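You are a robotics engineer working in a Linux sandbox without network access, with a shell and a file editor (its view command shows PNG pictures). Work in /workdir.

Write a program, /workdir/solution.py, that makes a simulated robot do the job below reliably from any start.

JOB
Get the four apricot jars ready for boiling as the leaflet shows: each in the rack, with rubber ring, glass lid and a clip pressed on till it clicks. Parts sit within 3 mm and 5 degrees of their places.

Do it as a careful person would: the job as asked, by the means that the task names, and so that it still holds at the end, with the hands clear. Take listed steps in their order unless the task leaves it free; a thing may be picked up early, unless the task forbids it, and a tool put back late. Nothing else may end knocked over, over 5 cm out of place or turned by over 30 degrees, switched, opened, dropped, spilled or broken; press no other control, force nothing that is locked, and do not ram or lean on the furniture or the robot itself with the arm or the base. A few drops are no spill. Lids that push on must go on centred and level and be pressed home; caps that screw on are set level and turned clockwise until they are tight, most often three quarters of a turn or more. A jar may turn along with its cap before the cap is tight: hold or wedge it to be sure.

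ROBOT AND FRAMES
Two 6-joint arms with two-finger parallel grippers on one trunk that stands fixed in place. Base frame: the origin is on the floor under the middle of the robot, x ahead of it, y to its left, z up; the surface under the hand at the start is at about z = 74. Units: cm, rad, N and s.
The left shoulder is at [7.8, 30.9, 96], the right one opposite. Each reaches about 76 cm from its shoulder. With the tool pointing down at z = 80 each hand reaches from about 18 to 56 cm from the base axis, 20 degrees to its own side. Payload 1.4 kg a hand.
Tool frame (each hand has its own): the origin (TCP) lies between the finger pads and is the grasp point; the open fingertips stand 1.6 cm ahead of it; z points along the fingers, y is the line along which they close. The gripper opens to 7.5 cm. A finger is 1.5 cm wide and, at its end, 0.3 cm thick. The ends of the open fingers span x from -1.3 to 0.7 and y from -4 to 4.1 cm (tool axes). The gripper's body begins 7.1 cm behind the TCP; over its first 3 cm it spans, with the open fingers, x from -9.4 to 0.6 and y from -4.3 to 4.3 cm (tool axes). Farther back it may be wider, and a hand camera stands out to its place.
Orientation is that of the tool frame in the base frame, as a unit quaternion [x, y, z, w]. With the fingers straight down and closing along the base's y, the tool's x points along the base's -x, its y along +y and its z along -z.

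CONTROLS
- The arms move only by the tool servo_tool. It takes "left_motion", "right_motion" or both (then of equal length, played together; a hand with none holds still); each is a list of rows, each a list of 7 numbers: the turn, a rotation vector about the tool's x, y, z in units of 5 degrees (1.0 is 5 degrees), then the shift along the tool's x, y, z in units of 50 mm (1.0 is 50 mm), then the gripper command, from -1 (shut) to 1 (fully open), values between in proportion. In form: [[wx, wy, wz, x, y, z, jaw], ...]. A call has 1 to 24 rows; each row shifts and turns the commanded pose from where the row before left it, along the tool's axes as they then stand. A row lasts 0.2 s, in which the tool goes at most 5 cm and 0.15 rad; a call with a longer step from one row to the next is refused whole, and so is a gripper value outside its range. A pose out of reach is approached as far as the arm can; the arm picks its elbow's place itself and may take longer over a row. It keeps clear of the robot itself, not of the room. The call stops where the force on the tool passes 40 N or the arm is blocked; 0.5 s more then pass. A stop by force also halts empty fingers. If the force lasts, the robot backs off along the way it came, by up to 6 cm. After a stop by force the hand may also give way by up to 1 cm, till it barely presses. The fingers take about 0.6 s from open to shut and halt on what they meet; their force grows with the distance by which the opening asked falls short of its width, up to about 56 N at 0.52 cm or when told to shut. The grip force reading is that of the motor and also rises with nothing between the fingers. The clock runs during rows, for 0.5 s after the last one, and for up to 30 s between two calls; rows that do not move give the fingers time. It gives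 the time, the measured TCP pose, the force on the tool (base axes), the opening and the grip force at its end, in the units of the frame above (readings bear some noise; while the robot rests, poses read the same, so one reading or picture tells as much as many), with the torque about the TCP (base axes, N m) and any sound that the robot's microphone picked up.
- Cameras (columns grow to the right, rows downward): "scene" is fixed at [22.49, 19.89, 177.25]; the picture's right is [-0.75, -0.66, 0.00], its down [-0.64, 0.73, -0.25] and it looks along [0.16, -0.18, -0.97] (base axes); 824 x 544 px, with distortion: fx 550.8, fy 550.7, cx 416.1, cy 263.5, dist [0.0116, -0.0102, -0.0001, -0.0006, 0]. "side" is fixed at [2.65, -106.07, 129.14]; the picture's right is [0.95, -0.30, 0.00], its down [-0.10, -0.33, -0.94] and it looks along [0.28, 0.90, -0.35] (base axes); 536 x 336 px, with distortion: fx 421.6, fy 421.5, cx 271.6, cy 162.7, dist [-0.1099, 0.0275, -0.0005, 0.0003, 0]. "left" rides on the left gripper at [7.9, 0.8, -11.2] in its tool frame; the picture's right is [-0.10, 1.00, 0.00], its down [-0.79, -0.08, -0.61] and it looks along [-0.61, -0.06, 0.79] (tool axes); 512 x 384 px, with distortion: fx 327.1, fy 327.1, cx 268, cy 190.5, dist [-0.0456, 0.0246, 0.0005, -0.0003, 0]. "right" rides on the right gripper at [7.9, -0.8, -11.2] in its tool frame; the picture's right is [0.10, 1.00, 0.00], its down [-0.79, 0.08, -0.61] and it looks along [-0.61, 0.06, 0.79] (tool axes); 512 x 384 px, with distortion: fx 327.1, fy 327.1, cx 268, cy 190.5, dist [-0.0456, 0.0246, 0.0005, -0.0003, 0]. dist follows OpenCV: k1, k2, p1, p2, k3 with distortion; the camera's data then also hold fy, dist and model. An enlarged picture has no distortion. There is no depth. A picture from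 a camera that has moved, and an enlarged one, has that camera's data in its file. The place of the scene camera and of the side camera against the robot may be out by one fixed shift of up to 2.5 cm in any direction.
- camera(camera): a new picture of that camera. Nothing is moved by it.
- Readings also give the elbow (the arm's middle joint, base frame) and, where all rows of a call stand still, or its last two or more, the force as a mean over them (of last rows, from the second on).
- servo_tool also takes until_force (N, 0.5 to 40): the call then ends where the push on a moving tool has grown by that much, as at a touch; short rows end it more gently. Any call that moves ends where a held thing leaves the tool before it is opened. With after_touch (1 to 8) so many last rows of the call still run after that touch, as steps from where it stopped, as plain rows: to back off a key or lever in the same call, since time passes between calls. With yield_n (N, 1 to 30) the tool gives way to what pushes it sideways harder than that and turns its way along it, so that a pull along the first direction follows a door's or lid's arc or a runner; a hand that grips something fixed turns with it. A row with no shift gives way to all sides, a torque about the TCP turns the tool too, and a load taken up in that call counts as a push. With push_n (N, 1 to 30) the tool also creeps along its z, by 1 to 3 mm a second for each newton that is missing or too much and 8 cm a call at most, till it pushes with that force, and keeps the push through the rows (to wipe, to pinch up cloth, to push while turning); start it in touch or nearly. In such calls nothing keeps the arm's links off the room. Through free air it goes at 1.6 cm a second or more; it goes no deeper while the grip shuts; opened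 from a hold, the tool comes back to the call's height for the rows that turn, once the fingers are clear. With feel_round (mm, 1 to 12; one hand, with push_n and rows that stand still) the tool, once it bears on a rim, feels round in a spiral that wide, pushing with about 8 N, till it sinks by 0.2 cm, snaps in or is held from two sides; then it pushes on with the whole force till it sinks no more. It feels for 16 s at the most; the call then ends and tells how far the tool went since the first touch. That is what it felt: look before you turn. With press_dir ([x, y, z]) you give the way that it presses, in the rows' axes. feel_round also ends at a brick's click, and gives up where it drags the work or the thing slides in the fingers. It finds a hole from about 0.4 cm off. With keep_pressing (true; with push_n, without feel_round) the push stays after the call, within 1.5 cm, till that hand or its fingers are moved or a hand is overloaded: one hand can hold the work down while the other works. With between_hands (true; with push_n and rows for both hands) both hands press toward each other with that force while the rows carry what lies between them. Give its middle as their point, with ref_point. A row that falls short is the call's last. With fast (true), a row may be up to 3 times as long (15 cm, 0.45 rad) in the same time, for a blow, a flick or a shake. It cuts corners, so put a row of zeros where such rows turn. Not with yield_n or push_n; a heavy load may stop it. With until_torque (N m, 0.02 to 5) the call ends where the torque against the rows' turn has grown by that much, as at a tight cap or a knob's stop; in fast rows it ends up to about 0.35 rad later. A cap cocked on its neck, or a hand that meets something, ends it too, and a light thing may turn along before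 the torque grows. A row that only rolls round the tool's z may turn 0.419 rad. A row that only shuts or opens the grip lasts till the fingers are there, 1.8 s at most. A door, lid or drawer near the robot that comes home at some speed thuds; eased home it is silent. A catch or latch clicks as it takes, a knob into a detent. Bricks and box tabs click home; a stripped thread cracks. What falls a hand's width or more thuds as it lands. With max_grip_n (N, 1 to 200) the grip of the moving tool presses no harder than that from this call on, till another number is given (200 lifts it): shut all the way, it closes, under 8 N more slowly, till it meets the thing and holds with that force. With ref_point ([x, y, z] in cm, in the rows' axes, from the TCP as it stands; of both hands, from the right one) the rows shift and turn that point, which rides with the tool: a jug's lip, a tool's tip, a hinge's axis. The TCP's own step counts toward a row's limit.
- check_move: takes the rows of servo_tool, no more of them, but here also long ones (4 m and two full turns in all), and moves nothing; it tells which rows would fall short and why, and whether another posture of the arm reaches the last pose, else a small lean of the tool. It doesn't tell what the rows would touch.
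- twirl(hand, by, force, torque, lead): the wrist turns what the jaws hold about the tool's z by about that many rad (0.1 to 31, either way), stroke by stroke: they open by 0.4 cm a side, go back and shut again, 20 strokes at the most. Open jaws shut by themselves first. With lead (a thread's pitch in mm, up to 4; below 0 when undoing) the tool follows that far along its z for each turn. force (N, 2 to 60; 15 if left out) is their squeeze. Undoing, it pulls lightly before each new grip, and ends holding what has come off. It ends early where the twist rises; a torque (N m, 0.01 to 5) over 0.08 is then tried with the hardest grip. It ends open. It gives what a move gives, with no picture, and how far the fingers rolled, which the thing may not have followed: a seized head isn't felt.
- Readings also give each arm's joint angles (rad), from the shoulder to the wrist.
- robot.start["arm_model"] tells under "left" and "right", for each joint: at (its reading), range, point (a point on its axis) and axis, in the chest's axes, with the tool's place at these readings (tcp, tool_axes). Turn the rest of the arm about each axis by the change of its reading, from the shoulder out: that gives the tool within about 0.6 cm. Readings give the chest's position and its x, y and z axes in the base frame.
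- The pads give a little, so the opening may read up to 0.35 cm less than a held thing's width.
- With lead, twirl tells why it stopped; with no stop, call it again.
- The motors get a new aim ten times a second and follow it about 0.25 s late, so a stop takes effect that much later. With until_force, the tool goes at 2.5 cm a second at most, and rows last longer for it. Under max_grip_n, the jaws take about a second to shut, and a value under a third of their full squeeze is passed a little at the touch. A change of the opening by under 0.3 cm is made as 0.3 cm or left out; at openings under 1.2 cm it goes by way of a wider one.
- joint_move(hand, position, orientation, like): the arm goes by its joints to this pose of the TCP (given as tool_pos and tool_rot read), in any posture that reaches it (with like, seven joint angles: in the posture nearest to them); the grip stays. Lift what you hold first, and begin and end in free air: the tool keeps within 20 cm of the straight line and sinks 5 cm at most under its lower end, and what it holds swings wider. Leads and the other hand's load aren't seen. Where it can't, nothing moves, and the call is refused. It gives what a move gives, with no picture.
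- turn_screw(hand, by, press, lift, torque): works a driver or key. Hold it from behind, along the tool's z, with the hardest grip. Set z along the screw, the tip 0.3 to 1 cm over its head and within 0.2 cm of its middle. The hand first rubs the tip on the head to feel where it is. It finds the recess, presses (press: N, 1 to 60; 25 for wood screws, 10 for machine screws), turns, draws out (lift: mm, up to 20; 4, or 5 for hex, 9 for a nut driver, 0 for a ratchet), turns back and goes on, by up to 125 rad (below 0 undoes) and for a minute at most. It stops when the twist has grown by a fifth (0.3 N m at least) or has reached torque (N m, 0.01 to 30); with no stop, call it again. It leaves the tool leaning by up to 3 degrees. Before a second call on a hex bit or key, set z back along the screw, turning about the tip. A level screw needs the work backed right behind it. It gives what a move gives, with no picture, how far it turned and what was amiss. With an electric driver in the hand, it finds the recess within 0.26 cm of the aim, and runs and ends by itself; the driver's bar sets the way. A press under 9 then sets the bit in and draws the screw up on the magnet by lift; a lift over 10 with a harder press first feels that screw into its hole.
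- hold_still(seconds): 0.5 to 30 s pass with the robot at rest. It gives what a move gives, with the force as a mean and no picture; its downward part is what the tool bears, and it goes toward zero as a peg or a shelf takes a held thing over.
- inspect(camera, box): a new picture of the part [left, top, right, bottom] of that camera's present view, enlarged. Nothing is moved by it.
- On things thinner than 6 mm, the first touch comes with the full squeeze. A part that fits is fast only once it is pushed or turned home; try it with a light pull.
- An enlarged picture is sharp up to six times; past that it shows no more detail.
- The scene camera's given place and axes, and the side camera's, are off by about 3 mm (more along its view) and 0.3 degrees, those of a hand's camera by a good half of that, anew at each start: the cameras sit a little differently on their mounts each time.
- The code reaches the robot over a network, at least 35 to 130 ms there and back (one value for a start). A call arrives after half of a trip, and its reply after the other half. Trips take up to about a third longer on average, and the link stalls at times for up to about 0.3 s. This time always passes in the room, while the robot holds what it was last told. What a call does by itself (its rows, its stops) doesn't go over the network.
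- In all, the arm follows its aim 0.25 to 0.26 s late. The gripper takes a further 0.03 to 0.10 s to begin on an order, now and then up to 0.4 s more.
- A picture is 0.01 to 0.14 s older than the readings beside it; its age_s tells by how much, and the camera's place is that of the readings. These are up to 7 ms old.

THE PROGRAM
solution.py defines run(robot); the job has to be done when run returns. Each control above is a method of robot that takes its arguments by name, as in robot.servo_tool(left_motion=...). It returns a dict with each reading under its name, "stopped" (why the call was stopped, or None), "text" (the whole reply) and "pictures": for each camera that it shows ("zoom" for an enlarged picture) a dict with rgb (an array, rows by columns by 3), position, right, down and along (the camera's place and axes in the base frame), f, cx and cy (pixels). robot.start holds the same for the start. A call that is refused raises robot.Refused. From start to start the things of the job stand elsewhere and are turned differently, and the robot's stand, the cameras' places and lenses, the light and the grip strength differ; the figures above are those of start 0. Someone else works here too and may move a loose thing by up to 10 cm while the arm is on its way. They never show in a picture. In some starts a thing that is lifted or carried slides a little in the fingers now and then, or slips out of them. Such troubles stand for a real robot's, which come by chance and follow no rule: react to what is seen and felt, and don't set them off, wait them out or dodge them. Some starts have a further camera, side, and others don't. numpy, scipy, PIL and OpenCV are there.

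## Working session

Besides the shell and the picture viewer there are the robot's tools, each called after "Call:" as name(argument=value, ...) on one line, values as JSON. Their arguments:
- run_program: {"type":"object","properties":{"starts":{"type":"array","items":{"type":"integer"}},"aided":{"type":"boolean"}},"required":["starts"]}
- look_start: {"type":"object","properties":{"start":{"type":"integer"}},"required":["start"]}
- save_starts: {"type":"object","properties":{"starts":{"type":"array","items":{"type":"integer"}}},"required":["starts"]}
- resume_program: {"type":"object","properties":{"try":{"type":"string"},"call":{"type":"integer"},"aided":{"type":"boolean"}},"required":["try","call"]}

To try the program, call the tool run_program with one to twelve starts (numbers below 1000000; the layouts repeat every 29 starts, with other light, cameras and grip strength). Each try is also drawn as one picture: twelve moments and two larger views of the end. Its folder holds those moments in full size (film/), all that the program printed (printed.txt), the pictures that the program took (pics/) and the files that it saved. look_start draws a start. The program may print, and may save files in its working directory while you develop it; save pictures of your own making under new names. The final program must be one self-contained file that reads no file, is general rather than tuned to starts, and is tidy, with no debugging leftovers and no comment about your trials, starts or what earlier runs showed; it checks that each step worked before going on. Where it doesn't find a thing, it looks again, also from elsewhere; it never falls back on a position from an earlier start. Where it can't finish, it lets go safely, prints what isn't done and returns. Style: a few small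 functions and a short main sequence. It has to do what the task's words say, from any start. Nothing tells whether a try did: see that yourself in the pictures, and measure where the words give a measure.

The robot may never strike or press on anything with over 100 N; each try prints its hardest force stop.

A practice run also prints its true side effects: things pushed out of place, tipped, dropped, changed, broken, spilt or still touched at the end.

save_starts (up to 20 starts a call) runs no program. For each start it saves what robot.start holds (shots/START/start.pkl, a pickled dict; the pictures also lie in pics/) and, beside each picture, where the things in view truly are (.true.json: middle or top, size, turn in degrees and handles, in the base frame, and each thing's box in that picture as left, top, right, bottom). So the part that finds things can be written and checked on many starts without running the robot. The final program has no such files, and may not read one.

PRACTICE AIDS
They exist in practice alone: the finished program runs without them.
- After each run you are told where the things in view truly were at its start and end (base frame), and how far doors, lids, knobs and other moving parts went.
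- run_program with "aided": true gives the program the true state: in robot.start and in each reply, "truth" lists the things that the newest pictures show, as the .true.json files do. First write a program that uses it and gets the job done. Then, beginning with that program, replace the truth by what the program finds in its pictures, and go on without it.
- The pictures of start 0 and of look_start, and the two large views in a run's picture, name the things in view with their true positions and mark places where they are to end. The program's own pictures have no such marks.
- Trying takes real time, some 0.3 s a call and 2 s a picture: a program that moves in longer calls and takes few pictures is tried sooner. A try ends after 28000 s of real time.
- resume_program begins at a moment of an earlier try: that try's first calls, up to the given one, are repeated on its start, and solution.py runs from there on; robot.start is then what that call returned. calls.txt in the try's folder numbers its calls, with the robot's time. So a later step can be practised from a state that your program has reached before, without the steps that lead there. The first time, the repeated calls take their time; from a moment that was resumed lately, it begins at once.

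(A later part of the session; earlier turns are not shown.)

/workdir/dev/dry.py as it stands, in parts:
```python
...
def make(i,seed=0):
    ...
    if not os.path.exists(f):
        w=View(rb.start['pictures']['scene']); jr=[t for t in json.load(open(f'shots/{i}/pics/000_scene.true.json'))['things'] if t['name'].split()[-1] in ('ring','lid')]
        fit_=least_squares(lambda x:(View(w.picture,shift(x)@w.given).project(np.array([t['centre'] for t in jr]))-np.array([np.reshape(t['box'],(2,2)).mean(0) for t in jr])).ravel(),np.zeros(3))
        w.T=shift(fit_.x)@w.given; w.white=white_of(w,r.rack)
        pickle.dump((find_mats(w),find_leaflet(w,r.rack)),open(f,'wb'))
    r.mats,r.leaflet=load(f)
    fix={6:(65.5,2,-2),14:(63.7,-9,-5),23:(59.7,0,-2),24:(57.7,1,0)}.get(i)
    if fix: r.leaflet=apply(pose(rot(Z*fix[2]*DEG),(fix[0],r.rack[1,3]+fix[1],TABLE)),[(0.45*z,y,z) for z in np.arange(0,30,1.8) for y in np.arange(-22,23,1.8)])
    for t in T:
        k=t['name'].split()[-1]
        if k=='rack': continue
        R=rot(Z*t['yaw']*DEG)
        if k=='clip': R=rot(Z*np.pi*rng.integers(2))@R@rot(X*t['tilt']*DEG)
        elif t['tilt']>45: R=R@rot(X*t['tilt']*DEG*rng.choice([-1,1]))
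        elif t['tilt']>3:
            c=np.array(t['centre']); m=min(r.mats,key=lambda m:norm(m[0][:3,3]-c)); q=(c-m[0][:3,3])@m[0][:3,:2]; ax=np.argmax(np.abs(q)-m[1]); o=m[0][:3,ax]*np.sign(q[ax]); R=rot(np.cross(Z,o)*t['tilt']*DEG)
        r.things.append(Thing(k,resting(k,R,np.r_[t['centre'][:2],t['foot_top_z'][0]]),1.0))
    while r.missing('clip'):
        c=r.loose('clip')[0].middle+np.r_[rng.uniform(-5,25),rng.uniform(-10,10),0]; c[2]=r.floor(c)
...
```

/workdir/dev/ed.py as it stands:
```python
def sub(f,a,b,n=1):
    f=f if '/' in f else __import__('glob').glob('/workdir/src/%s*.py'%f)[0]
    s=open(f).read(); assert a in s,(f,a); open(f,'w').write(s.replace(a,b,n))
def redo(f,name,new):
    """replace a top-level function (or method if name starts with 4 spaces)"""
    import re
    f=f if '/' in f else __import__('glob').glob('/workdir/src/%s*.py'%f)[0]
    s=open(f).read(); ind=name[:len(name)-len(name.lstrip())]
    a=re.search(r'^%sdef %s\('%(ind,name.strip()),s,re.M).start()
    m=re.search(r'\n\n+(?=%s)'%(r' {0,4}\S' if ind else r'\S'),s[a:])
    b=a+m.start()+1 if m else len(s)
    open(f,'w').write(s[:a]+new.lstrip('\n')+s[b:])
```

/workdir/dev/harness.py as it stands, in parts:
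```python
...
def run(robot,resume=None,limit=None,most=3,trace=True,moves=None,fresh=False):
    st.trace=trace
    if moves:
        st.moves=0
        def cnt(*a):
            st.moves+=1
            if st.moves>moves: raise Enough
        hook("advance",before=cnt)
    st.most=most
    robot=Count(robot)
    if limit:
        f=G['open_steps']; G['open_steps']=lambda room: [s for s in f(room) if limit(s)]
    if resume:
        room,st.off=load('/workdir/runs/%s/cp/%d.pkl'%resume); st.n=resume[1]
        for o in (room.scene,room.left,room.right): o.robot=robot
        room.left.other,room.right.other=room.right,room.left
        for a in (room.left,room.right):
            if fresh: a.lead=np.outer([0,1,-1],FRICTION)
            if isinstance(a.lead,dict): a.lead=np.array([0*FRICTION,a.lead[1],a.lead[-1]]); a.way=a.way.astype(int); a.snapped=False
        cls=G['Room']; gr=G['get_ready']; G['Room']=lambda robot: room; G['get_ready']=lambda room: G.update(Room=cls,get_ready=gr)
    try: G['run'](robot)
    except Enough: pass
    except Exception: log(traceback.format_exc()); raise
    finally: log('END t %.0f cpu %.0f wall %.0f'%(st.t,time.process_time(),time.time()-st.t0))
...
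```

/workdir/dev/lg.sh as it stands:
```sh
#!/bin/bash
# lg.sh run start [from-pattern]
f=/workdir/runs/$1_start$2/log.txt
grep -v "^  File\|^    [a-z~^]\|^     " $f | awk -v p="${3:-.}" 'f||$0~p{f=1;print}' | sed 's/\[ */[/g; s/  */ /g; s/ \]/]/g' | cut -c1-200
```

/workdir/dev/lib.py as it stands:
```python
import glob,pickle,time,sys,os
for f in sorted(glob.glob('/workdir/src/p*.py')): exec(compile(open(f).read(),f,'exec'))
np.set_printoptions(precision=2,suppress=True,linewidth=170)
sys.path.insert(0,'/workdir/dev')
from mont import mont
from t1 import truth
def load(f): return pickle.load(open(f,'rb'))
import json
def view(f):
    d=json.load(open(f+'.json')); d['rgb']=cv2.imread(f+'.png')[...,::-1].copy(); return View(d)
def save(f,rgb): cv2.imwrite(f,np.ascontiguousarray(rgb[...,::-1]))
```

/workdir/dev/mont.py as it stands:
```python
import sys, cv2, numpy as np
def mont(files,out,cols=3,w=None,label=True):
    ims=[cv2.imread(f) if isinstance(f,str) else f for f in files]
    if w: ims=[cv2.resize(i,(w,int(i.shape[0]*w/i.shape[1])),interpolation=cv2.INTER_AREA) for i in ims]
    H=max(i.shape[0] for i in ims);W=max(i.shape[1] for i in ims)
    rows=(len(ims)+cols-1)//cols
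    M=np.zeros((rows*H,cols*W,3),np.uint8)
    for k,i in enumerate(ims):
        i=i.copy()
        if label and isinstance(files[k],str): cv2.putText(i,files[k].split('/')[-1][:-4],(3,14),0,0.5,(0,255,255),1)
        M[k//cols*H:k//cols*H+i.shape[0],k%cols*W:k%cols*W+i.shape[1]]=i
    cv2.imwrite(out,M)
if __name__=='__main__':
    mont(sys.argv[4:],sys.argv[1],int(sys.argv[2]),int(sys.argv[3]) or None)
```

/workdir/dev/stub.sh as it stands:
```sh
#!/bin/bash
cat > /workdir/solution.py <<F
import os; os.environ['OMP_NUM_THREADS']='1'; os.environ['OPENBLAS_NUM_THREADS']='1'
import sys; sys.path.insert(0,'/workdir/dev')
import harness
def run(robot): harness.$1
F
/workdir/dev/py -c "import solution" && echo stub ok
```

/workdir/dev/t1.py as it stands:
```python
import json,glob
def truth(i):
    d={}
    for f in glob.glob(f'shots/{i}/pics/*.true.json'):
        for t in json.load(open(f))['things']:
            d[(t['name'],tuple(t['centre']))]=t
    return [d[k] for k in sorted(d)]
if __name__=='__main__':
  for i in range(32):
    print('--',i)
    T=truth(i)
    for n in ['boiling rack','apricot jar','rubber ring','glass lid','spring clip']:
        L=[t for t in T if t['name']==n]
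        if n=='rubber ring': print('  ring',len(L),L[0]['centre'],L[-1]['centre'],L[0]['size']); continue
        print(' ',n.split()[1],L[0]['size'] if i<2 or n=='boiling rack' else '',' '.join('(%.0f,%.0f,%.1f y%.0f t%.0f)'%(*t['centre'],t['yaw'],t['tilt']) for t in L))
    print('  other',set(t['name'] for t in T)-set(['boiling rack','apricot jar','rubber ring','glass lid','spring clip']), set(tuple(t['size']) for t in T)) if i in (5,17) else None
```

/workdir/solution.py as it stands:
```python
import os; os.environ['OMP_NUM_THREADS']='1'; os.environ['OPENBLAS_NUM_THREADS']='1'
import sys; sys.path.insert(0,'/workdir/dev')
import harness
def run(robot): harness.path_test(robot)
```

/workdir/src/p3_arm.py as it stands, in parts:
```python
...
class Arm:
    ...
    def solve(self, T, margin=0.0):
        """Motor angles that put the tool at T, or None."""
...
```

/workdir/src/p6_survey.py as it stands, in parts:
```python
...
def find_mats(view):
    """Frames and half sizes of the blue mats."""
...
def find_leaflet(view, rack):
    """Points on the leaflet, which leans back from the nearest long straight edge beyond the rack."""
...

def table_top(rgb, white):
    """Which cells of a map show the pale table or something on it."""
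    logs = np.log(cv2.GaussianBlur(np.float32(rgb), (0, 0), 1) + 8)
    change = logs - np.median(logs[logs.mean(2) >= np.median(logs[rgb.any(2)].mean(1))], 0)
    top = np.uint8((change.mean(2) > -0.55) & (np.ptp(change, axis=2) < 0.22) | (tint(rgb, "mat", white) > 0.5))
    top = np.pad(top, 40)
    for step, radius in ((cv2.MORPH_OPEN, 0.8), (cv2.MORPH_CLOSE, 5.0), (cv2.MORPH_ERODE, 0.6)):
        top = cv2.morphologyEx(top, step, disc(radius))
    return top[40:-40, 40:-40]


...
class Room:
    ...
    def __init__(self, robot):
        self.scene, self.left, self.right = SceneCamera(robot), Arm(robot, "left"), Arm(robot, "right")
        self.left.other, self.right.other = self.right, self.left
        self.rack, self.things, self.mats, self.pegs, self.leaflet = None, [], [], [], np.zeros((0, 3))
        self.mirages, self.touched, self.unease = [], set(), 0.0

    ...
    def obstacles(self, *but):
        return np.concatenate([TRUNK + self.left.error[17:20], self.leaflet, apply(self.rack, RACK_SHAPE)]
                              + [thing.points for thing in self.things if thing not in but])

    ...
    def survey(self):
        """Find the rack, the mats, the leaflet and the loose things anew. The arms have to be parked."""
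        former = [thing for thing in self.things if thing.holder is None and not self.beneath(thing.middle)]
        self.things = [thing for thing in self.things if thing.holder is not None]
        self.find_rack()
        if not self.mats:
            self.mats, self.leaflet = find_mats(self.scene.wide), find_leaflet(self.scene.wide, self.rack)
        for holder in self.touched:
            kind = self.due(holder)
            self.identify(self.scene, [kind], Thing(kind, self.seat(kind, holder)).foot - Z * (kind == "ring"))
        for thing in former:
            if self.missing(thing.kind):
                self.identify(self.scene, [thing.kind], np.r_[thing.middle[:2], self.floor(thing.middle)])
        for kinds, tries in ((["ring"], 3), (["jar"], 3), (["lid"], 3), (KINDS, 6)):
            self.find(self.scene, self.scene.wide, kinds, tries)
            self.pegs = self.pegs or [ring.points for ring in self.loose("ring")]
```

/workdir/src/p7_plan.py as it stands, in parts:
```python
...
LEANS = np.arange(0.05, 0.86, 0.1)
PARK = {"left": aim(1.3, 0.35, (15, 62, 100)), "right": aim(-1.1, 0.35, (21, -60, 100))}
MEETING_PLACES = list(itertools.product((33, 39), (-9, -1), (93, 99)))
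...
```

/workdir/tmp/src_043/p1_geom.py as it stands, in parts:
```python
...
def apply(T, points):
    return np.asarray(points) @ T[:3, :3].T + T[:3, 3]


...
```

```bash
cd /workdir && cp -r src tmp/src_047 && cat > tmp/e.py <<'E'
from ed import *
sub('p7','"right": aim(-1.1, 0.35, (21, -60, 100))}','"right": aim(-0.6, 0.25, (26, -43, 99))}')
sub('p6','''def table_top(rgb, white):''','''def fence(mats):
    """Points that keep the hands from whatever stands beyond the two ends of the table."""
    ends = [y for frame, half in mats for y in apply(frame, CUBE * np.r_[half, 0])[:, 1]]
    ends = (min(ends) - 20, max(ends) + 20) if len(mats) == 2 else ()
    return np.reshape(list(itertools.product(range(43, 80, 3), ends, range(78, 110, 3))), (-1, 3))


def table_top(rgb, white):''')
sub('p6','self.rack, self.things, self.mats, self.pegs, self.leaflet = None','self.rack, self.things, self.mats, self.pegs, self.fixtures = None')
sub('p6','self.leaflet, apply(self.rack, RACK_SHAPE)]','self.fixtures, apply(self.rack, RACK_SHAPE)]')
sub('p6','''            self.mats, self.leaflet = find_mats(self.scene.wide), find_leaflet(self.scene.wide, self.rack)
''','''            self.mats = find_mats(self.scene.wide)
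            self.fixtures = np.r_[find_leaflet(self.scene.wide, self.rack), fence(self.mats)]
''')
sub('/workdir/dev/dry.py','''    for t in T:
        k=t['name'].split()[-1]
        if k=='rack': continue''','''    r.fixtures=np.r_[r.leaflet,fence(r.mats)]
    for t in T:
        k=t['name'].split()[-1]
        if k=='rack': continue''')
sub('/workdir/dev/harness.py','''        room.left.other,room.right.other=room.right,room.left
''','''        room.left.other,room.right.other=room.right,room.left
        if not hasattr(room,'fixtures'): room.fixtures=np.r_[room.leaflet,fence(room.mats)]
''')
E
dev/py tmp/e.py && cat > tmp/a.py <<'E'
from lib import *
import dry
r=dry.make(3)
for a in (r.left,r.right): print(a.solve(PARK[a.side]), apply(PARK[a.side],HAND_SHAPE).min(0), apply(PARK[a.side],HAND_SHAPE).max(0))
print(r.right.robot.start['arm_model']['right']['range'])
for i in range(29):
    r=dry.make(i); s=r.right.robot.start; eye=np.array(s['pictures']['scene']['position'])
    out=[]
    for a in (r.left,r.right):
        P=apply(PARK[a.side],HAND_SHAPE); sh=eye+(P-eye)*(76-eye[2])/(P[:,2:]-eye[2])
        out.append(cKDTree(sh[:,:2]).query(np.concatenate([t.points for t in r.things])[:,:2])[0].min())
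    print(i,np.round(out),len(r.mats),end='; ')
E
dev/py tmp/a.py
```

```text
[ 1.3   0.07  1.67  1.05 -0.   -0.  ] [ 4.15 48.4  98.29] [ 24.69  71.28 128.88]
[-0.58 -0.19  1.94  1.14  0.01  0.02] [ 13.77 -54.76  97.31] [ 38.05 -31.12 127.41]
[[-2.58309, 3.01942], [-1.53589, 2.05949], [0.0, 0.0], [0.03491, 3.05433], [-1.53589, 1.53589], [0.03491, 3.10669], [-2.05949, 2.05949]]
0 [27. 26.] 2; 1 [16. 47.] 2; 2 [29. 20.] 2; 3 [38. 26.] 2; 4 [19. 42.] 2; 5 [29. 28.] 2; 6 [ 8. 31.] 2; 7 [22. 29.] 2; 8 [26. 36.] 2; 9 [33. 25.] 2; 10 [36. 28.] 2; 11 [26. 27.] 2; 12 [32. 23.] 2; 13 [36. 18.] 2; 14 [ 1. 37.] 2; 15 [46. 26.] 2; 16 [14. 29.] 2; 17 [33. 24.] 2; 18 [14. 30.] 2; 19 [23. 40.] 2; 20 [17. 36.] 2; 21 [22. 44.] 2; 22 [25. 27.] 2; 23 [ 5. 35.] 2; 24 [ 8. 20.] 2; 25 [29. 23.] 2; 26 [18. 33.] 2; 27 [27. 20.] 2; 28 [25. 27.] 2; 
```

```bash
cd /workdir && cat > tmp/e.py <<'E'
from ed import *
sub('p7','"left": aim(1.3, 0.35, (15, 62, 100))','"left": aim(1.5, 0.3, (10, 60, 100))')
E
dev/py tmp/e.py && dev/py dev/dry.py 4 14 && ls runs/043_start8/cp | sort -n | tr '\n' ' ' && dev/stub.sh 'run(robot,resume=("043_start8",251),most=2,moves=4,fresh=True)'
```

```text
-- 4 {'moves': 16, 'calls': 398, 'rows': 1747} 20s
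-- 14 {'moves': 17, 'calls': 410, 'rows': 1838} 22s
58.pkl 93.pkl 143.pkl 172.pkl 201.pkl 223.pkl 251.pkl 313.pkl 349.pkl 414.pkl 460.pkl 499.pkl 534.pkl 582.pkl 630.pkl 678.pkl stub ok
```

Call:
resume_program(try="043_start8", call=251, aided=true)

```text
start 8: the program ran to its end; ended at 631 s after 159 calls; force stops 0; side effects: none; picture: runs/048_start8/film.png
truly, at the start (base frame, cm): boiling rack middle [51.8, 12.5, 76.4], turned -90.0 degrees; apricot jar middle [32.8, 34.9, 79.0], turned -94.0 degrees; rubber ring middle [33.5, 44.6, 75.9], turned -94.0 degrees; glass lid middle [30.8, -2.7, 75.3], turned -156.0 degrees; apricot jar middle [40.6, 34.3, 79.0], turned -94.0 degrees; rubber ring middle [41.3, 44.1, 75.9], turned -94.0 degrees; glass lid middle [40.4, -6.3, 75.4], turned -89.0 degrees; apricot jar middle [48.4, 33.8, 79.0], turned -94.0 degrees; rubber ring middle [49.1, 43.5, 75.9], turned -94.0 degrees; glass lid middle [48.2, -6.2, 75.4], turned -89.0 degrees; apricot jar middle [65.9, 40.2, 78.2], turned 178.0 degrees; rubber ring middle [56.9, 43.0, 75.9], turned -94.0 degrees; glass lid middle [66.6, -12.1, 74.6], turned 104.0 degrees; spring clip middle [36.8, -13.7, 75.6], turned 121.0 degrees; spring clip middle [40.8, -21.9, 75.5], turned -118.0 degrees; spring clip middle [44.4, -14.1, 75.6], turned 150.0 degrees
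truly, at the end (base frame, cm): boiling rack middle [51.7, 12.5, 76.4], turned -90.0 degrees; apricot jar middle [56.8, 7.6, 79.1], turned -120.0 degrees; rubber ring middle [56.8, 7.6, 82.5], turned -107.0 degrees; glass lid middle [30.8, -2.7, 75.3], turned -156.0 degrees; apricot jar middle [56.6, 17.4, 79.1], turned -124.0 degrees; rubber ring middle [41.4, 43.6, 75.9], turned -93.0 degrees; glass lid middle [40.4, -6.3, 75.4], turned -89.0 degrees; apricot jar middle [46.9, 7.4, 79.1], turned -104.0 degrees; rubber ring middle [47.1, 7.6, 83.1], turned -137.0 degrees; glass lid middle [48.2, -6.2, 75.4], turned -89.0 degrees; apricot jar middle [46.8, 17.5, 79.1], turned 164.0 degrees; rubber ring middle [56.6, 17.4, 82.5], turned -124.0 degrees; glass lid middle [66.6, -12.1, 74.6], turned 104.0 degrees; spring clip middle [36.8, -13.7, 75.6], turned 121.0 degrees; spring clip middle [40.8, -21.9, 75.5], turned -118.0 degrees; spring clip middle [44.4, -14.1, 75.6], turned 150.0 degrees
```

```bash
cd /workdir && dev/lg.sh 048 8
```

```text
 251 PLAN ring 0 left [55.7 43.8 76.] tilt 0 yaw 8 lean 26 r9.6 to [55.9 8.3 82.6] yaw -38 lean 26 t 0 cpu 2
 252 f travel n8 want [528. -303. 300. 86. 9. 36.] short [5. 5. -7. 0. -1. 4.] p [25.75 -43.16 99.01] cmd [10. -14. 12. 16. 13. 16.] F [1.2, -1.0, 1.0]
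 254 f travel n11 want [499. 714. -1016. 611. 48. 46.] short [-2. -2. -2. 3. 3. -4.] p [55.22 43.36 82.93] cmd [3. 28. -21. 19. -11. -16.] F [-5.3, -1.2, -0.2]
 255 see approach ring s0.77 d [0.04 0.4 -0.23] r3 tilt 0.5 err [-0.22 0.44 -0.18] T 0 
 256 f stroke n5 want [0. 86. 0. -59. 0. 57.] short [-0. -4. 2. -8. 3. -3.] p [55.06 43.69 78.6] cmd [5. 26. 2. -24. -11. 9.] F [-0.8, -1.3, 0.5]
 257 f trim n1 want [0. 0. 0. -9. 7. -4.] short [-0. -0. 1. 0. -1. -2.] p [55.34 43.61 78.7] cmd [5. -0. 1. -21. 13. -14.] F [0.7, 0.4, -0.3]
 258 f stroke n3 want [0. 39. 0. -29. 0. -2.] short [-1. 0. 1. -1. -3. 2.] p [55.35 43.54 76.89] cmd [4. 27. 2. -21. 10. -12.] F [-2.0, -1.2, 0.4]
 258 lowered miss [-0.04 0.05 -0.05] [-0.6 -0. -0.3] F [-2.0, -1.2, 0.4]
 261 f stroke n3 want [0. -63. 0. 47. 0. -0.] short [-0. -1. -1. -2. -2. 2.] p [55.24 43.52 79.75] cmd [5. -31. 0. 14. 12. -10.] F [1.1, 0.7, -0.8]
 263 f go n2 want [-38. -44. 23. 6. -11. -26.] short [-3. 5. -8. 2. -3. -5.] p [55.25 42.09 81.36] cmd [-8. -26. 11. 17. -17. -18.] F [3.9, 1.3, -0.5]
 264 f stroke n3 want [0. 44. 0. -33. 35. -9.] short [-0. 2. 1. 1. -2. 5.] p [55.57 41.46 79.43] cmd [-7. 29. 1. -20. 12. -10.] F [-0.9, 0.9, 1.0]
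 265 see open_gap ring s0.71 d [-0.12 -0.28 0.03] r1 tilt 0.3 err [-0.34 0.57 -0.15] T 0 
 266 f go n2 want [-18. -14. 7. 8. -49. -17.] short [-4. -11. 2. -7. 3. -3.] p [55.12 41.41 79.31] cmd [-11. -38. 21. 9. -13. -15.] F [4.3, 0.4, -1.8]
 267 f stroke n2 want [0. 22. 0. -27. 15. -4.] short [0. -2. 2. -3. 2. 3.] p [55.41 41.19 78.31] cmd [-9. 26. 3. -23. 14. -11.] F [-1.9, -0.2, 0.5]
 268 f stroke n3 want [0. 31. 0. -26. 1. 0.] short [-0. 3. 1. 4. -4. 3.] p [55.65 41.14 77.09] cmd [-10. 31. 2. -18. 9. -9.] F [-3.4, -0.1, 1.3]
 269 f stroke n1 want [0. 4. 0. 4. 0. 6.] short [0. 3. 1. 2. -1. -0.] p [55.6 41.15 77.07] cmd [-9. 33. 3. 13. 10. 10.] F [-2.1, -0.2, 2.4]
 270 f trim n1 want [0. 0. 0. 6. -4. -5.] short [-0. 0. 0. 7. 1. -0.] p [55.63 41.22 77.1] cmd [-9. 0. 3. 20. -14. -13.] F [0.8, -0.1, 1.1]
 271 f trim n1 want [0. 0. 0. 8. 1. 5.] short [0. 0. 0. 8. -2. -0.] p [55.64 41.19 77.1] cmd [-9. 0. 3. 25. 8. 10.] F [0.8, -0.1, 0.0]
 271 lowered miss [-0.2 0. -0.24] [0.6 0.4 0.4] F [0.8, -0.1, 0.0]
 272 hold left 0.46 miss [-0.06 0.12 -0.21]
 273 f stroke n3 want [0. -84. 0. 62. 0. 0.] short [1. -5. -1. -5. 1. 1.] p [55.29 41. 80.76] cmd [-9. -32. 2. 17. 10. 10.] F [2.2, 1.0, -1.2]
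 274 f travel n17 want [-623. 49. -442. 354. 66. 131.] short [2. 3. -15. 4. 3. 2.] p [53.63 6.46 89.47] cmd [-7. 34. -34. 22. 12. 11.] F [-6.2, 3.2, -0.9]
 275 load ring #0 s0.13 (0.13) w0.46 d [-0. -0. 0.] r [0. 0. 0.] tilt 3.2 err [0.79 0.28 -0.79] T 27
 275 TROUBLE/PRINT a ring has slipped in the fingers
 277 f stroke n5 want [0. -121. 0. 17. 0. 0.] short [-1. -8. -5. -13. -4. 1.] p [53.26 6.57 95.26] cmd [-10. -39. -3. 6. 5. 11.] F [0.7, 0.7, -1.7]
 278 load ring #0 s0.12 (0.12) w0.46 d [0. -0. -0.] r [0. 0. -0.] tilt 7.7 err [0.8 0.26 -0.73] T 29
 279 f travel n16 want [454. -10. 590. -480. -140. -288.] short [-4. -5. -5. -0. 2. -2.] p [54.2 32.07 79.88] cmd [1. 24. 14. -20. -11. -15.] F [0.4, -0.2, 1.0]
 280 f stroke n6 want [0. 83. 0. -73. -13. 4.] short [-1. 2. 2. 9. -1. -3.] p [54.75 32.36 76.46] cmd [4. 32. 4. -11. -15. 7.] F [0.2, -1.0, 0.9]
 282 f stroke n4 want [0. -121. 0. 88. 0. 0.] short [-1. 3. -0. 10. 0. 0.] p [54.99 32.43 82.17] cmd [4. -32. 2. 21. -14. 8.] F [2.0, -0.3, -1.0]
 283 f travel n21 want [1277. -792. 354. 655. -22. -119.] short [-3. -16. 4. -1. 2. 2.] p [9.93 60.16 99.65] cmd [2. 6. -15. 17. 11. 10.] F [-0.7, -2.6, -2.3]
 285 rack [50.81 13.2 74.9] 90.6 [-0.98 0.71 0.]
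 297 SURVEY [('jar', 0, 0), ('ring', 4, 0), ('lid', 4, 0), ('clip', 4, 0)]
 297 PLAN ring 0 left [32.4 45.2 75.9] tilt 1 yaw -4 lean 31 r9.8 to [55.9 8.3 82.6] yaw -18 lean 32 t 475 cpu 10
 300 f travel n27 want [-733. 16. 781. -1038. 368. 759.] short [-4. -6. -6. -10. 1. 3.] p [29.16 45. 82.54] cmd [-13. 15. 13. -25. 10. 11.] F [-0.4, 0.1, 1.6]
 301 see approach ring s0.72 d [-0.19 0.42 -0.11] r1 tilt 0.2 err [-0.4 0.31 -0.1] T 0 
 302 f go n2 want [-38. 69. -68. -20. -1. -11.] short [-2. -7. 2. -4. -3. 2.] p [31.47 45.06 82.32] cmd [-12. 16. -17. -18. 7. -11.] F [-1.9, -0.6, 1.0]
 303 f stroke n4 want [0. 140. 0. -102. 2. 0.] short [0. -4. 2. -5. -1. 1.] p [31.57 45.06 78.77] cmd [-11. 15. 4. -22. 8. -11.] F [-0.6, -0.6, 1.2]
 304 f trim n1 want [0. 0. 0. -4. -1. 3.] short [-0. -0. 1. -2. -0. -5.] p [31.63 45.17 78.79] cmd [-11. -0. 3. -22. -15. 3.] F [-0.4, 0.3, 0.6]
 305 f stroke n3 want [0. 77. 0. -61. -0. -5.] short [0. 2. 3. 4. 4. -2.] p [31.81 45.36 77.02] cmd [-11. 19. 5. -17. -10. -13.] F [-0.5, 0.5, 1.4]
 306 f trim n1 want [0. 0. 0. 10. 4. 3.] short [0. -0. -0. -11. -0. -1.] p [31.42 45.05 76.86] cmd [-11. -0. 4. 6. 8. 4.] F [0.8, -0.3, 0.6]
 307 f trim n1 want [0. 0. 0. -11. -0. -6.] short [0. -0. -1. -3. 0. -5.] p [31.56 45.13 76.9] cmd [-11. -0. 3. -21. 9. -18.] F [0.5, 0.6, -1.5]
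 307 lowered miss [0.09 0.04 -0.02] [0.3 -0.3 0.3] F [0.5, 0.6, -1.5]
 310 f stroke n3 want [0. -120. 0. 92. 0. -0.] short [0. 1. -2. -0. 0. 2.] p [31.58 44.94 79.9] cmd [-11. -23. 2. 10. 9. -14.] F [0.8, 0.9, -2.2]
 312 f go n2 want [-66. -102. 63. -4. -45. -53.] short [-5. 6. -6. 5. -8. -2.] p [31.41 43.02 81.44] cmd [-16. -17. 13. -15. -22. -18.] F [1.8, 0.8, -0.1]
 313 f stroke n3 want [0. 89. 0. -62. 0. -1.] short [-0. -4. 3. -8. 3. -0.] p [31.31 43.03 79.24] cmd [-11. 14. 6. -26. -16. -17.] F [-1.6, -0.3, 1.8]
 314 see open_gap ring s0.67 d [-0.01 -0.69 -0.03] r1 tilt 0.5 err [-0.41 0.32 -0.13] T 0 
 315 f go n2 want [-29. -36. 22. -10. -18. -30.] short [-5. 1. 2. -2. 1. -0.] p [31.44 42.47 79.88] cmd [-16. -19. 17. -24. -18. -17.] F [1.7, 1.8, -0.4]
 316 f stroke n2 want [0. 68. 0. -49. 9. 0.] short [-0. 1. 1. 3. 3. 3.] p [31.56 42.4 78.39] cmd [-11. 17. 3. -20. 11. -14.] F [-1.1, 0.8, 1.3]
 317 f trim n1 want [0. 0. 0. 4. 3. 4.] short [0. -0. -1. 2. 1. 1.] p [31.49 42.35 78.35] cmd [-11. -0. 2. 13. 11. 5.] F [0.1, 0.1, 0.1]
 318 f stroke n3 want [0. 66. 0. -51. 1. -4.] short [-0. -0. 0. -7. -3. -4.] p [31.34 42.2 76.77] cmd [-11. 16. 2. -29. 8. -21.] F [-0.4, 0.0, 1.8]
 319 f trim n1 want [0. 0. 0. -7. -3. -4.] short [-0. -0. -0. -5. 3. 5.] p [31.34 42.27 76.77] cmd [-11. -0. 2. -30. -16. -14.] F [-1.0, 0.6, -0.2]
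 320 f trim n1 want [0. 0. 0. -5. 3. 5.] short [0. 0. 0. -4. 1. 2.] p [31.39 42.29 76.79] cmd [-11. 0. 2. -32. 10. 7.] F [-1.1, -0.2, 0.3]
 320 lowered miss [0.08 0.02 0.03] [0.5 -0.1 -0.1] F [-1.1, -0.2, 0.3]
 321 hold left 0.54 miss [-0.07 -0.01 -0.03]
 322 f stroke n3 want [0. -173. 0. 131. 0. 0.] short [0. 5. -3. -2. -3. -0.] p [31.45 42.18 80.89] cmd [-11. -15. -1. 10. 6. 6.] F [0.9, 0.3, -1.9]
 323 f travel n20 want [-920. 729. -1508. 694. -343. -586.] short [4. 10. -18. 15. 7. 6.] p [54.41 5.78 89.67] cmd [-7. 34. -36. 26. -10. -10.] F [-5.5, 1.8, -1.4]
 324 load ring #0 s0.63 (0.63) w0.57 d [-0.21 -0.06 0.13] r [1. -1. 1.] tilt 4.7 err [0.54 0.19 -0.1] T 4
 325 see true_seat jar s0.47 d [0.36 0.06 0.07] r1 tilt 0.7 err [0.45 0.2 0.07] T 0 
 325 seat d [0.26 0.07 0.07]
 326 f go n2 want [5. 40. -84. 73. -8. -13.] short [-0. 14. -22. 19. 3. 0.] p [54.42 5.61 89.83] cmd [5. 38. -40. 30. -14. -16.] F [-5.8, 3.6, -1.8]
 327 f stroke n4 want [0. 71. 0. -27. -27. 7.] short [0. 0. -3. 19. -0. 3.] p [54.97 5.86 86.27] cmd [5. 35. -3. -12. -15. 9.] F [-0.5, 0.4, 0.4]
 328 f trim n1 want [0. 0. 0. 15. -1. -2.] short [0. 0. -2. 2. 5. -0.] p [54.68 6.07 86.09] cmd [5. 0. -2. 21. -10. -16.] F [0.5, 0.6, -0.3]
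 329 f trim n1 want [0. 0. 0. -0. 4. 5.] short [-0. 0. -2. -2. -1. 4.] p [54.58 6.02 86.04] cmd [5. 1. -3. 19. 8. 12.] F [-0.9, 0.0, 0.2]
 330 f trim n1 want [0. 0. 0. -2. -0. 4.] short [-0. 0. -1. -4. -0. 0.] p [54.55 6.09 86.01] cmd [5. 1. -3. -26. 9. 11.] F [-0.5, 0.3, -1.0]
 331 f trim n1 want [0. 0. 0. -5. -0. -5.] short [-0. 0. -0. 4. -2. 1.] p [54.72 5.93 86.11] cmd [5. 1. -3. -21. 7. -16.] F [-0.2, 0.8, 1.0]
 332 f stroke n3 want [0. 27. 0. -9. 0. 5.] short [-0. 4. 0. 9. 0. 3.] p [54.9 5.86 85.02] cmd [5. 39. -3. -13. 9. 14.] F [-1.0, 0.3, 2.0]
 333 f stroke n1 want [0. 4. 0. 9. 0. 3.] short [0. 5. -1. 9. 1. 1.] p [54.89 5.92 85.] cmd [5. 40. -4. 29. 10. 14.] F [0.3, -0.4, 3.8]
 334 f trim n1 want [0. 0. 0. 10. 0. -4.] short [-0. 0. -1. 12. -2. 0.] p [54.9 5.85 85.02] cmd [5. 1. -4. 38. 7. -16.] F [0.8, -1.0, 1.5]
 335 f trim n1 want [0. 0. 0. 12. -1. 5.] short [-0. 0. 1. 8. 2. -2.] p [54.89 6. 85.03] cmd [5. 1. -3. 41. -10. 12.] F [0.2, -1.0, 0.4]
 335 lowered miss [-0.24 0.01 -0.36] [-1.2 1.9 0.2] F [0.2, -1.0, 0.4]
 337 f stroke n4 want [0. -105. 0. 42. 0. 0.] short [-0. -5. -4. -26. 0. -3.] p [54.18 6.4 89.78] cmd [5. -31. -7. 11. -10. 9.] F [0.8, 0.2, -0.6]
 338 see install ring s0.70 d [0.12 -0.04 -0.02] r2 tilt 0.5 err [0.42 -0.03 0.1] T 0 
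 338 DONE ring true off [0. 0. 3.4] tilt 0 yaw 
 338 PLAN ring 2 left [54.7 34.8 75.8] tilt 2 yaw -4 lean 19 r9.8 to [55.8 18.3 82.6] yaw -18 lean 20 t 538 cpu 13
 340 f travel n17 want [539. 50. 116. 62. 171. 261.] short [-2. -6. -11. 2. 1. -2.] p [54.04 34.44 82.36] cmd [3. 27. 5. -15. 10. 10.] F [0.5, 0.1, 1.5]
 341 see approach ring s0.79 d [0.56 0.15 -1.06] r2 tilt 0.2 err [-0.04 0.26 -0.18] T 0 
 342 f stroke n5 want [0. 98. 0. -102. 0. -5.] short [-0. 0. 1. 1. -0. -1.] p [55. 34.48 77.9] cmd [5. 33. -5. -16. 9. -16.] F [-1.8, -0.6, 0.8]
 343 f stroke n3 want [0. 42. 0. -31. 0. -0.] short [-0. 8. 2. -3. -1. 1.] p [55.1 34.49 76.33] cmd [5. 41. -3. -19. 8. -14.] F [-2.7, -0.7, 5.1]
 344 f stroke n1 want [0. 9. 0. -1. 0. 0.] short [-0. 8. 1. -2. 0. 2.] p [55.11 34.5 76.34] cmd [5. 46. -3. -20. 9. -15.] F [-2.9, -1.3, 6.0]
 345 f trim n1 want [0. 0. 0. 6. -1. 3.] short [0. -0. 2. 1. 3. -2.] p [55.03 34.61 76.35] cmd [5. 1. -2. 31. -8. 11.] F [-0.3, -1.5, 2.7]
 346 f trim n1 want [0. 0. 0. 4. 3. -7.] short [0. -0. 0. 4. 1. -4.] p [55.06 34.55 76.36] cmd [5. 1. -2. 35. 10. -21.] F [1.4, -0.1, 1.7]
 346 lowered miss [-0.12 -0.04 -0.48] [0.7 -0.2 -0.1] F [1.4, -0.1, 1.7]
 349 f stroke n3 want [0. -63. 0. 48. 0. -0.] short [-0. -5. -1. -16. -1. 2.] p [54.42 34.4 78.99] cmd [5. -33. -3. 16. 8. -17.] F [2.0, -0.3, -2.0]
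 351 f go n2 want [-48. -52. 49. -41. -31. -31.] short [7. 2. -5. 5. -6. 6.] p [54.79 32.34 80.35] cmd [-4. -29. 11. -14. -15. -13.] F [4.5, 0.8, -0.2]
 352 f stroke n2 want [0. 42. 0. -30. 0. 6.] short [0. -13. 1. -2. 2. 0.] p [54.59 32.4 77.76] cmd [-7. 25. -1. -18. -11. 11.] F [-0.8, 0.7, 1.2]
 353 see open_gap ring s0.75 d [-0.07 0.13 -0.02] r0 tilt 0.6 err [-0.11 0.59 -0.2] T 0 
 354 f stroke n1 want [0. 10. 0. -14. -3. 0.] short [0. -0. 3. -3. -2. -4.] p [54.77 32.42 77.39] cmd [-6. 29. 0. -21. -14. 8.] F [-2.3, 0.0, 1.1]
 355 f stroke n3 want [0. 33. 0. -26. -3. -5.] short [0. 7. 2. -0. -0. 3.] p [54.95 32.41 76.27] cmd [-7. 37. 1. -20. -14. -12.] F [-2.4, 0.0, 3.2]
 356 f stroke n1 want [0. 8. 0. 0. -1. 3.] short [0. 8. 2. -1. -1. 1.] p [54.96 32.41 76.27] cmd [-7. 42. 2. -20. -15. 13.] F [-3.7, 0.0, 4.6]
 357 f trim n1 want [0. 0. 0. 9. -1. 6.] short [0. 0. 1. 7. 0. 4.] p [54.97 32.46 76.29] cmd [-7. 1. 2. 32. -14. 16.] F [0.1, -0.1, 1.8]
 358 f trim n1 want [0. 0. 0. 9. -0. -1.] short [0. 0. 0. 8. -0. 1.] p [54.97 32.42 76.3] cmd [-7. 1. 2. 37. -14. -12.] F [0.6, 0.7, 0.5]
 358 lowered miss [-0.23 0.03 -0.47] [0.3 0.2 -0.3] F [0.6, 0.7, 0.5]
 359 hold left 0.49 miss [-0.15 0. -0.47]
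 360 f stroke n3 want [0. -84. 0. 62. -0. -0.] short [0. 2. -2. -14. 2. -0.] p [54.48 32.45 80.24] cmd [-7. -28. -0. 20. -12. -13.] F [4.0, 0.4, -1.2]
 361 f travel n12 want [-298. -41. -309. 308. 82. 202.] short [-2. -5. 0. -9. -1. -6.] p [53.86 16.31 89.79] cmd [-9. 30. -26. 16. 9. 9.] F [-6.3, 2.1, -1.2]
 362 load ring #0 s0.60 (0.60) w0.49 d [-0.08 -0.05 0.01] r [0. 0. 0.] tilt 2.9 err [0.36 0.13 -0.16] T 3
 363 see true_seat jar s0.45 d [0.29 0.03 -0.03] r1 tilt 0.7 err [0.38 0.18 -0.03] T 0 
 363 seat d [0.19 0.05 -0.03]
 364 f stroke n4 want [0. 65. 0. -40. -5. -11.] short [0. 3. -0. 10. 1. -0.] p [54.55 16.16 86.83] cmd [-7. 38. 0. -10. -14. -13.] F [-0.3, 0.8, 1.3]
 365 f trim n1 want [0. 0. 0. 10. 0. -0.] short [-0. -1. -5. -7. 0. -0.] p [54.03 16.3 86.56] cmd [-7. 0. -4. 19. -14. -13.] F [1.7, -0.2, 0.0]
 366 f trim n1 want [0. 0. 0. -11. 0. -0.] short [0. -0. -1. -2. 4. -1.] p [54.26 16.3 86.58] cmd [-7. 1. -3. -16. -10. -13.] F [2.8, 0.1, 0.9]
 367 f trim n1 want [0. 0. 0. -3. 3. -1.] short [0. 0. 0. -3. 0. -2.] p [54.25 16.23 86.59] cmd [-6. 1. -2. -18. 10. -14.] F [-0.5, 0.3, -1.0]
 368 f stroke n3 want [0. 29. 0. -16. 0. -2.] short [0. 2. -1. 9. -2. -1.] p [54.54 16.11 85.28] cmd [-7. 39. -3. -7. 8. -14.] F [0.0, 0.9, 0.9]
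 369 f trim n1 want [0. 0. 0. 9. -2. -1.] short [0. 0. -0. 1. 4. -0.] p [54.37 16.27 85.24] cmd [-7. 1. -3. 23. -10. -14.] F [2.5, -0.2, 0.2]
 370 f trim n1 want [0. 0. 0. 1. 2. -0.] short [0. -0. -0. -6. -2. -1.] p [54.16 16.23 85.2] cmd [-7. 1. -3. 16. 8. -15.] F [1.1, 0.3, -1.3]
 370 lowered miss [0.17 -0.01 -0.04] [-0.1 0.3 0.1] F [1.1, 0.3, -1.3]
 372 f stroke n4 want [0. -110. 0. 40. 0. -0.] short [-0. -6. -3. -10. 0. 1.] p [53.74 16.31 90.2] cmd [-7. -35. -6. 8. 9. -13.] F [-0.6, 0.5, -1.6]
 373 see install ring s0.66 d [0.1 -0.05 -0.02] r1 tilt 0.4 err [0.43 0.14 0.] T 0 
 373 DONE ring true off [0. 0. 3.4] tilt 0 yaw 
 373 PLAN ring 1 left [48. 44.2 75.9] tilt 0 yaw 8 lean 20 r9.7 to [45.9 8.2 82.6] yaw -38 lean 20 t 583 cpu 14
 375 f travel n12 want [544. -219. 673. -453. -63. -147.] short [-2. -4. -4. -5. -3. -3.] p [47.51 43.21 82.75] cmd [3. 30. 8. -16. -14. -16.] F [0.8, 0.4, 1.0]
 376 see approach ring s0.74 d [-0.12 0.24 -0.21] r3 tilt 0.4 err [-0.27 0.34 -0.19] T 0 
 377 f go n2 want [16. -1. 5. -15. 18. 52.] short [0. 3. -3. -5. 0. -3.] p [47.39 43.88 82.79] cmd [5. -27. 10. -15. 9. 12.] F [3.4, 0.3, -1.3]
 378 f stroke n4 want [0. 94. 0. -68. 0. 0.] short [-0. -8. 3. -8. -2. -5.] p [47.39 43.89 78.54] cmd [5. 25. -2. -21. 7. 8.] F [-0.9, -0.3, 0.9]
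 379 f trim n1 want [0. 0. 0. -9. -1. -8.] short [-0. -0. 2. -2. 1. -4.] p [47.58 43.98 78.61] cmd [5. 1. -3. -20. -11. -18.] F [-0.4, 0.1, -0.3]
 380 f stroke n3 want [0. 41. 0. -31. 0. -4.] short [-0. 1. 1. 4. 0. 7.] p [47.7 44. 76.96] cmd [5. 30. -4. -16. -11. -9.] F [-1.5, -0.7, 1.4]
 381 f trim n1 want [0. 0. 0. 5. 3. 2.] short [-0. 0. 0. 6. -1. 0.] p [47.75 43.94 76.97] cmd [5. 1. -4. 18. 7. 13.] F [-1.1, 0.6, -0.6]
 382 f trim n1 want [0. 0. 0. 6. -0. 6.] short [-0. -0. 1. -6. -1. -5.] p [47.46 43.93 76.92] cmd [5. 1. -3. 10. 7. 8.] F [-0.3, -0.7, 0.0]
 382 lowered miss [0.13 -0.01 -0.05] [0.1 -0.3 0.5] F [-0.3, -0.7, 0.0]
 385 f stroke n3 want [0. -71. 0. 53. 0. 0.] short [0. 4. -0. 5. 1. -2.] p [47.59 44.06 80.11] cmd [5. -27. -3. 17. 9. 9.] F [1.5, 0.2, -0.5]
 387 f go n2 want [-49. -46. 29. 2. -18. -63.] short [-0. 5. -6. -1. -4. -10.] p [47.51 42.12 81.41] cmd [-7. -23. 7. 14. -15. -21.] F [3.3, 0.6, -1.1]
 388 f stroke n3 want [0. 50. 0. -39. 22. -3.] short [-0. -4. 2. -3. 8. 4.] p [47.66 41.86 79.21] cmd [-7. 25. -2. -20. 15. -13.] F [-1.7, -0.9, 0.7]
 389 see open_gap ring s0.69 d [-0.06 -0.25 0.] r3 tilt 0.4 err [-0.42 0.39 -0.18] T 0 
 390 f go n2 want [-12. -20. 9. 9. -1. 50.] short [-3. -1. -1. 2. 4. 6.] p [47.52 41.71 79.8] cmd [-10. -25. 11. 16. -9. 16.] F [3.6, 1.0, -1.2]
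 391 f stroke n2 want [0. 35. 0. -24. 11. 1.] short [-0. -1. 1. 1. 4. -6.] p [47.62 41.63 78.36] cmd [-7. 26. -2. -18. 16. 8.] F [-1.6, 0.0, 0.8]
 392 f trim n1 want [0. 0. 0. 2. 4. -6.] short [-0. 0. -0. 4. 1. 2.] p [47.65 41.52 78.36] cmd [-7. 1. -4. 19. 15. -13.] F [0.9, 0.1, -0.6]
 393 f trim n1 want [0. 0. 0. 2. 1. 2.] short [0. 0. 0. -1. -3. 1.] p [47.58 41.45 78.36] cmd [-7. 1. -3. 17. 12. 11.] F [-1.3, 1.1, 0.7]
 394 f trim n1 want [0. 0. 0. -0. -3. 6.] short [-0. -0. -1. -5. -0. 1.] p [47.43 41.52 78.31] cmd [-7. 1. -4. 13. -11. 12.] F [0.5, 0.3, 0.0]
 395 f trim n1 want [0. 0. 0. -5. 1. -4.] short [-0. 0. 0. 1. -6. -3.] p [47.64 41.42 78.36] cmd [-7. 1. -4. -18. 7. -17.] F [-0.1, 0.8, -1.0]
 396 f stroke n3 want [0. 36. 0. -27. -6. -3.] short [0. 5. 2. -6. -0. 0.] p [47.61 41.5 77.12] cmd [-7. 32. -2. -24. -11. -15.] F [-2.1, 1.0, 1.6]
 397 f stroke n1 want [0. 6. 0. -4. -0. 6.] short [-0. 5. 1. -5. -1. 2.] p [47.63 41.54 77.1] cmd [-7. 35. -1. -26. -12. 13.] F [-1.5, -0.3, 2.9]
 397 lowered miss [-0.04 -0.01 -0.24] [0.3 0.2 0.2] F [-1.5, -0.3, 2.9]
 398 hold left 0.51 miss [-0.12 -0.12 -0.24]
 399 f stroke n3 want [0. -96. 0. 68. -0. 0.] short [0. 1. -1. 1. 0. -3.] p [47.68 41.63 81.1] cmd [-7. -24. -3. 18. -11. 9.] F [0.4, 0.7, -1.2]
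 400 f travel n17 want [-768. -95. -196. 239. -15. -64.] short [2. -2. 3. -2. 2. 6.] p [43.9 6.13 89.86] cmd [-5. 29. -24. 16. -10. -9.] F [-3.6, 2.9, -0.1]
 401 load ring #0 s0.57 (0.57) w0.51 d [-0.3 -0.07 0.02] r [-5. -0. -0.] tilt 6.6 err [0.32 0.03 -0.09] T 6
 402 see true_seat jar s0.52 d [0.43 -0.1 0.03] r1 tilt 1.0 err [0.31 -0.03 0.03] T 0 
 402 seat d [0.3 -0.04 0.03]
 403 f go n3 want [37. 30. -61. 65. 92. 55.] short [3. -3. 4. -5. 7. -0.] p [43.85 6.15 89.96] cmd [8. 27. -22. 13. 16. 12.] F [-4.1, 2.3, -0.5]
 404 f stroke n4 want [0. 76. 0. -28. -27. -7.] short [-1. -2. 1. 6. -0. 2.] p [44.28 6.41 86.49] cmd [6. 26. -2. -19. -11. -13.] F [-0.7, 0.6, 0.7]
 405 f trim n1 want [0. 0. 0. 5. 2. 2.] short [-1. 0. 1. 1. -1. 0.] p [44.18 6.45 86.5] cmd [6. 1. -2. 16. 12. 12.] F [0.5, 0.0, -0.2]
 406 f stroke n3 want [0. 32. 0. -12. 0. 0.] short [-0. 5. 1. 8. 1. -0.] p [44.42 6.35 85.34] cmd [6. 32. -2. -13. 13. 12.] F [-0.9, -0.1, 0.6]
 407 f stroke n1 want [0. 5. 0. 8. 0. 0.] short [-0. -0. 1. -0. -1. -4.] p [44.22 6.47 85.09] cmd [7. 30. -1. 15. 12. 8.] F [-1.4, 0.2, 0.2]
 407 lowered miss [-0.04 0.01 -0.02] [-1.5 0.7 0.2] F [-1.4, 0.2, 0.2]
 409 f stroke n4 want [0. -123. 0. 45. 0. 0.] short [-1. -1. -4. -5. -2. 1.] p [43.93 6.63 90.35] cmd [6. -26. -6. 10. 11. 13.] F [-0.3, -0.6, -1.5]
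 410 see install ring s0.68 d [0.16 -0.13 0.5] r13 tilt 12.6 err [0.21 -0.33 -0.02] T 13 
 410 ASKEW ring
 410 END t 630 cpu 16 wall 632
```

```bash
cd /workdir && ls runs/048_start8/ov | head -30; dev/py dev/mont.py tmp/m.jpg 3 480 runs/048_start8/ov/0265* runs/048_start8/ov/0275* runs/048_start8/ov/0278* runs/048_start8/ov/0324* runs/048_start8/ov/0401* runs/048_start8/ov/0410*
```

```text
0255_approach_ring.jpg
0265_open_gap_ring.jpg
0275_load_ring.jpg
0278_load_ring.jpg
0301_approach_ring.jpg
0314_open_gap_ring.jpg
0324_load_ring.jpg
0325_true_seat_jar.jpg
0338_install_ring.jpg
0341_approach_ring.jpg
0353_open_gap_ring.jpg
0362_load_ring.jpg
0363_true_seat_jar.jpg
0373_install_ring.jpg
0376_approach_ring.jpg
0389_open_gap_ring.jpg
0401_load_ring.jpg
0402_true_seat_jar.jpg
0410_install_ring.jpg
```

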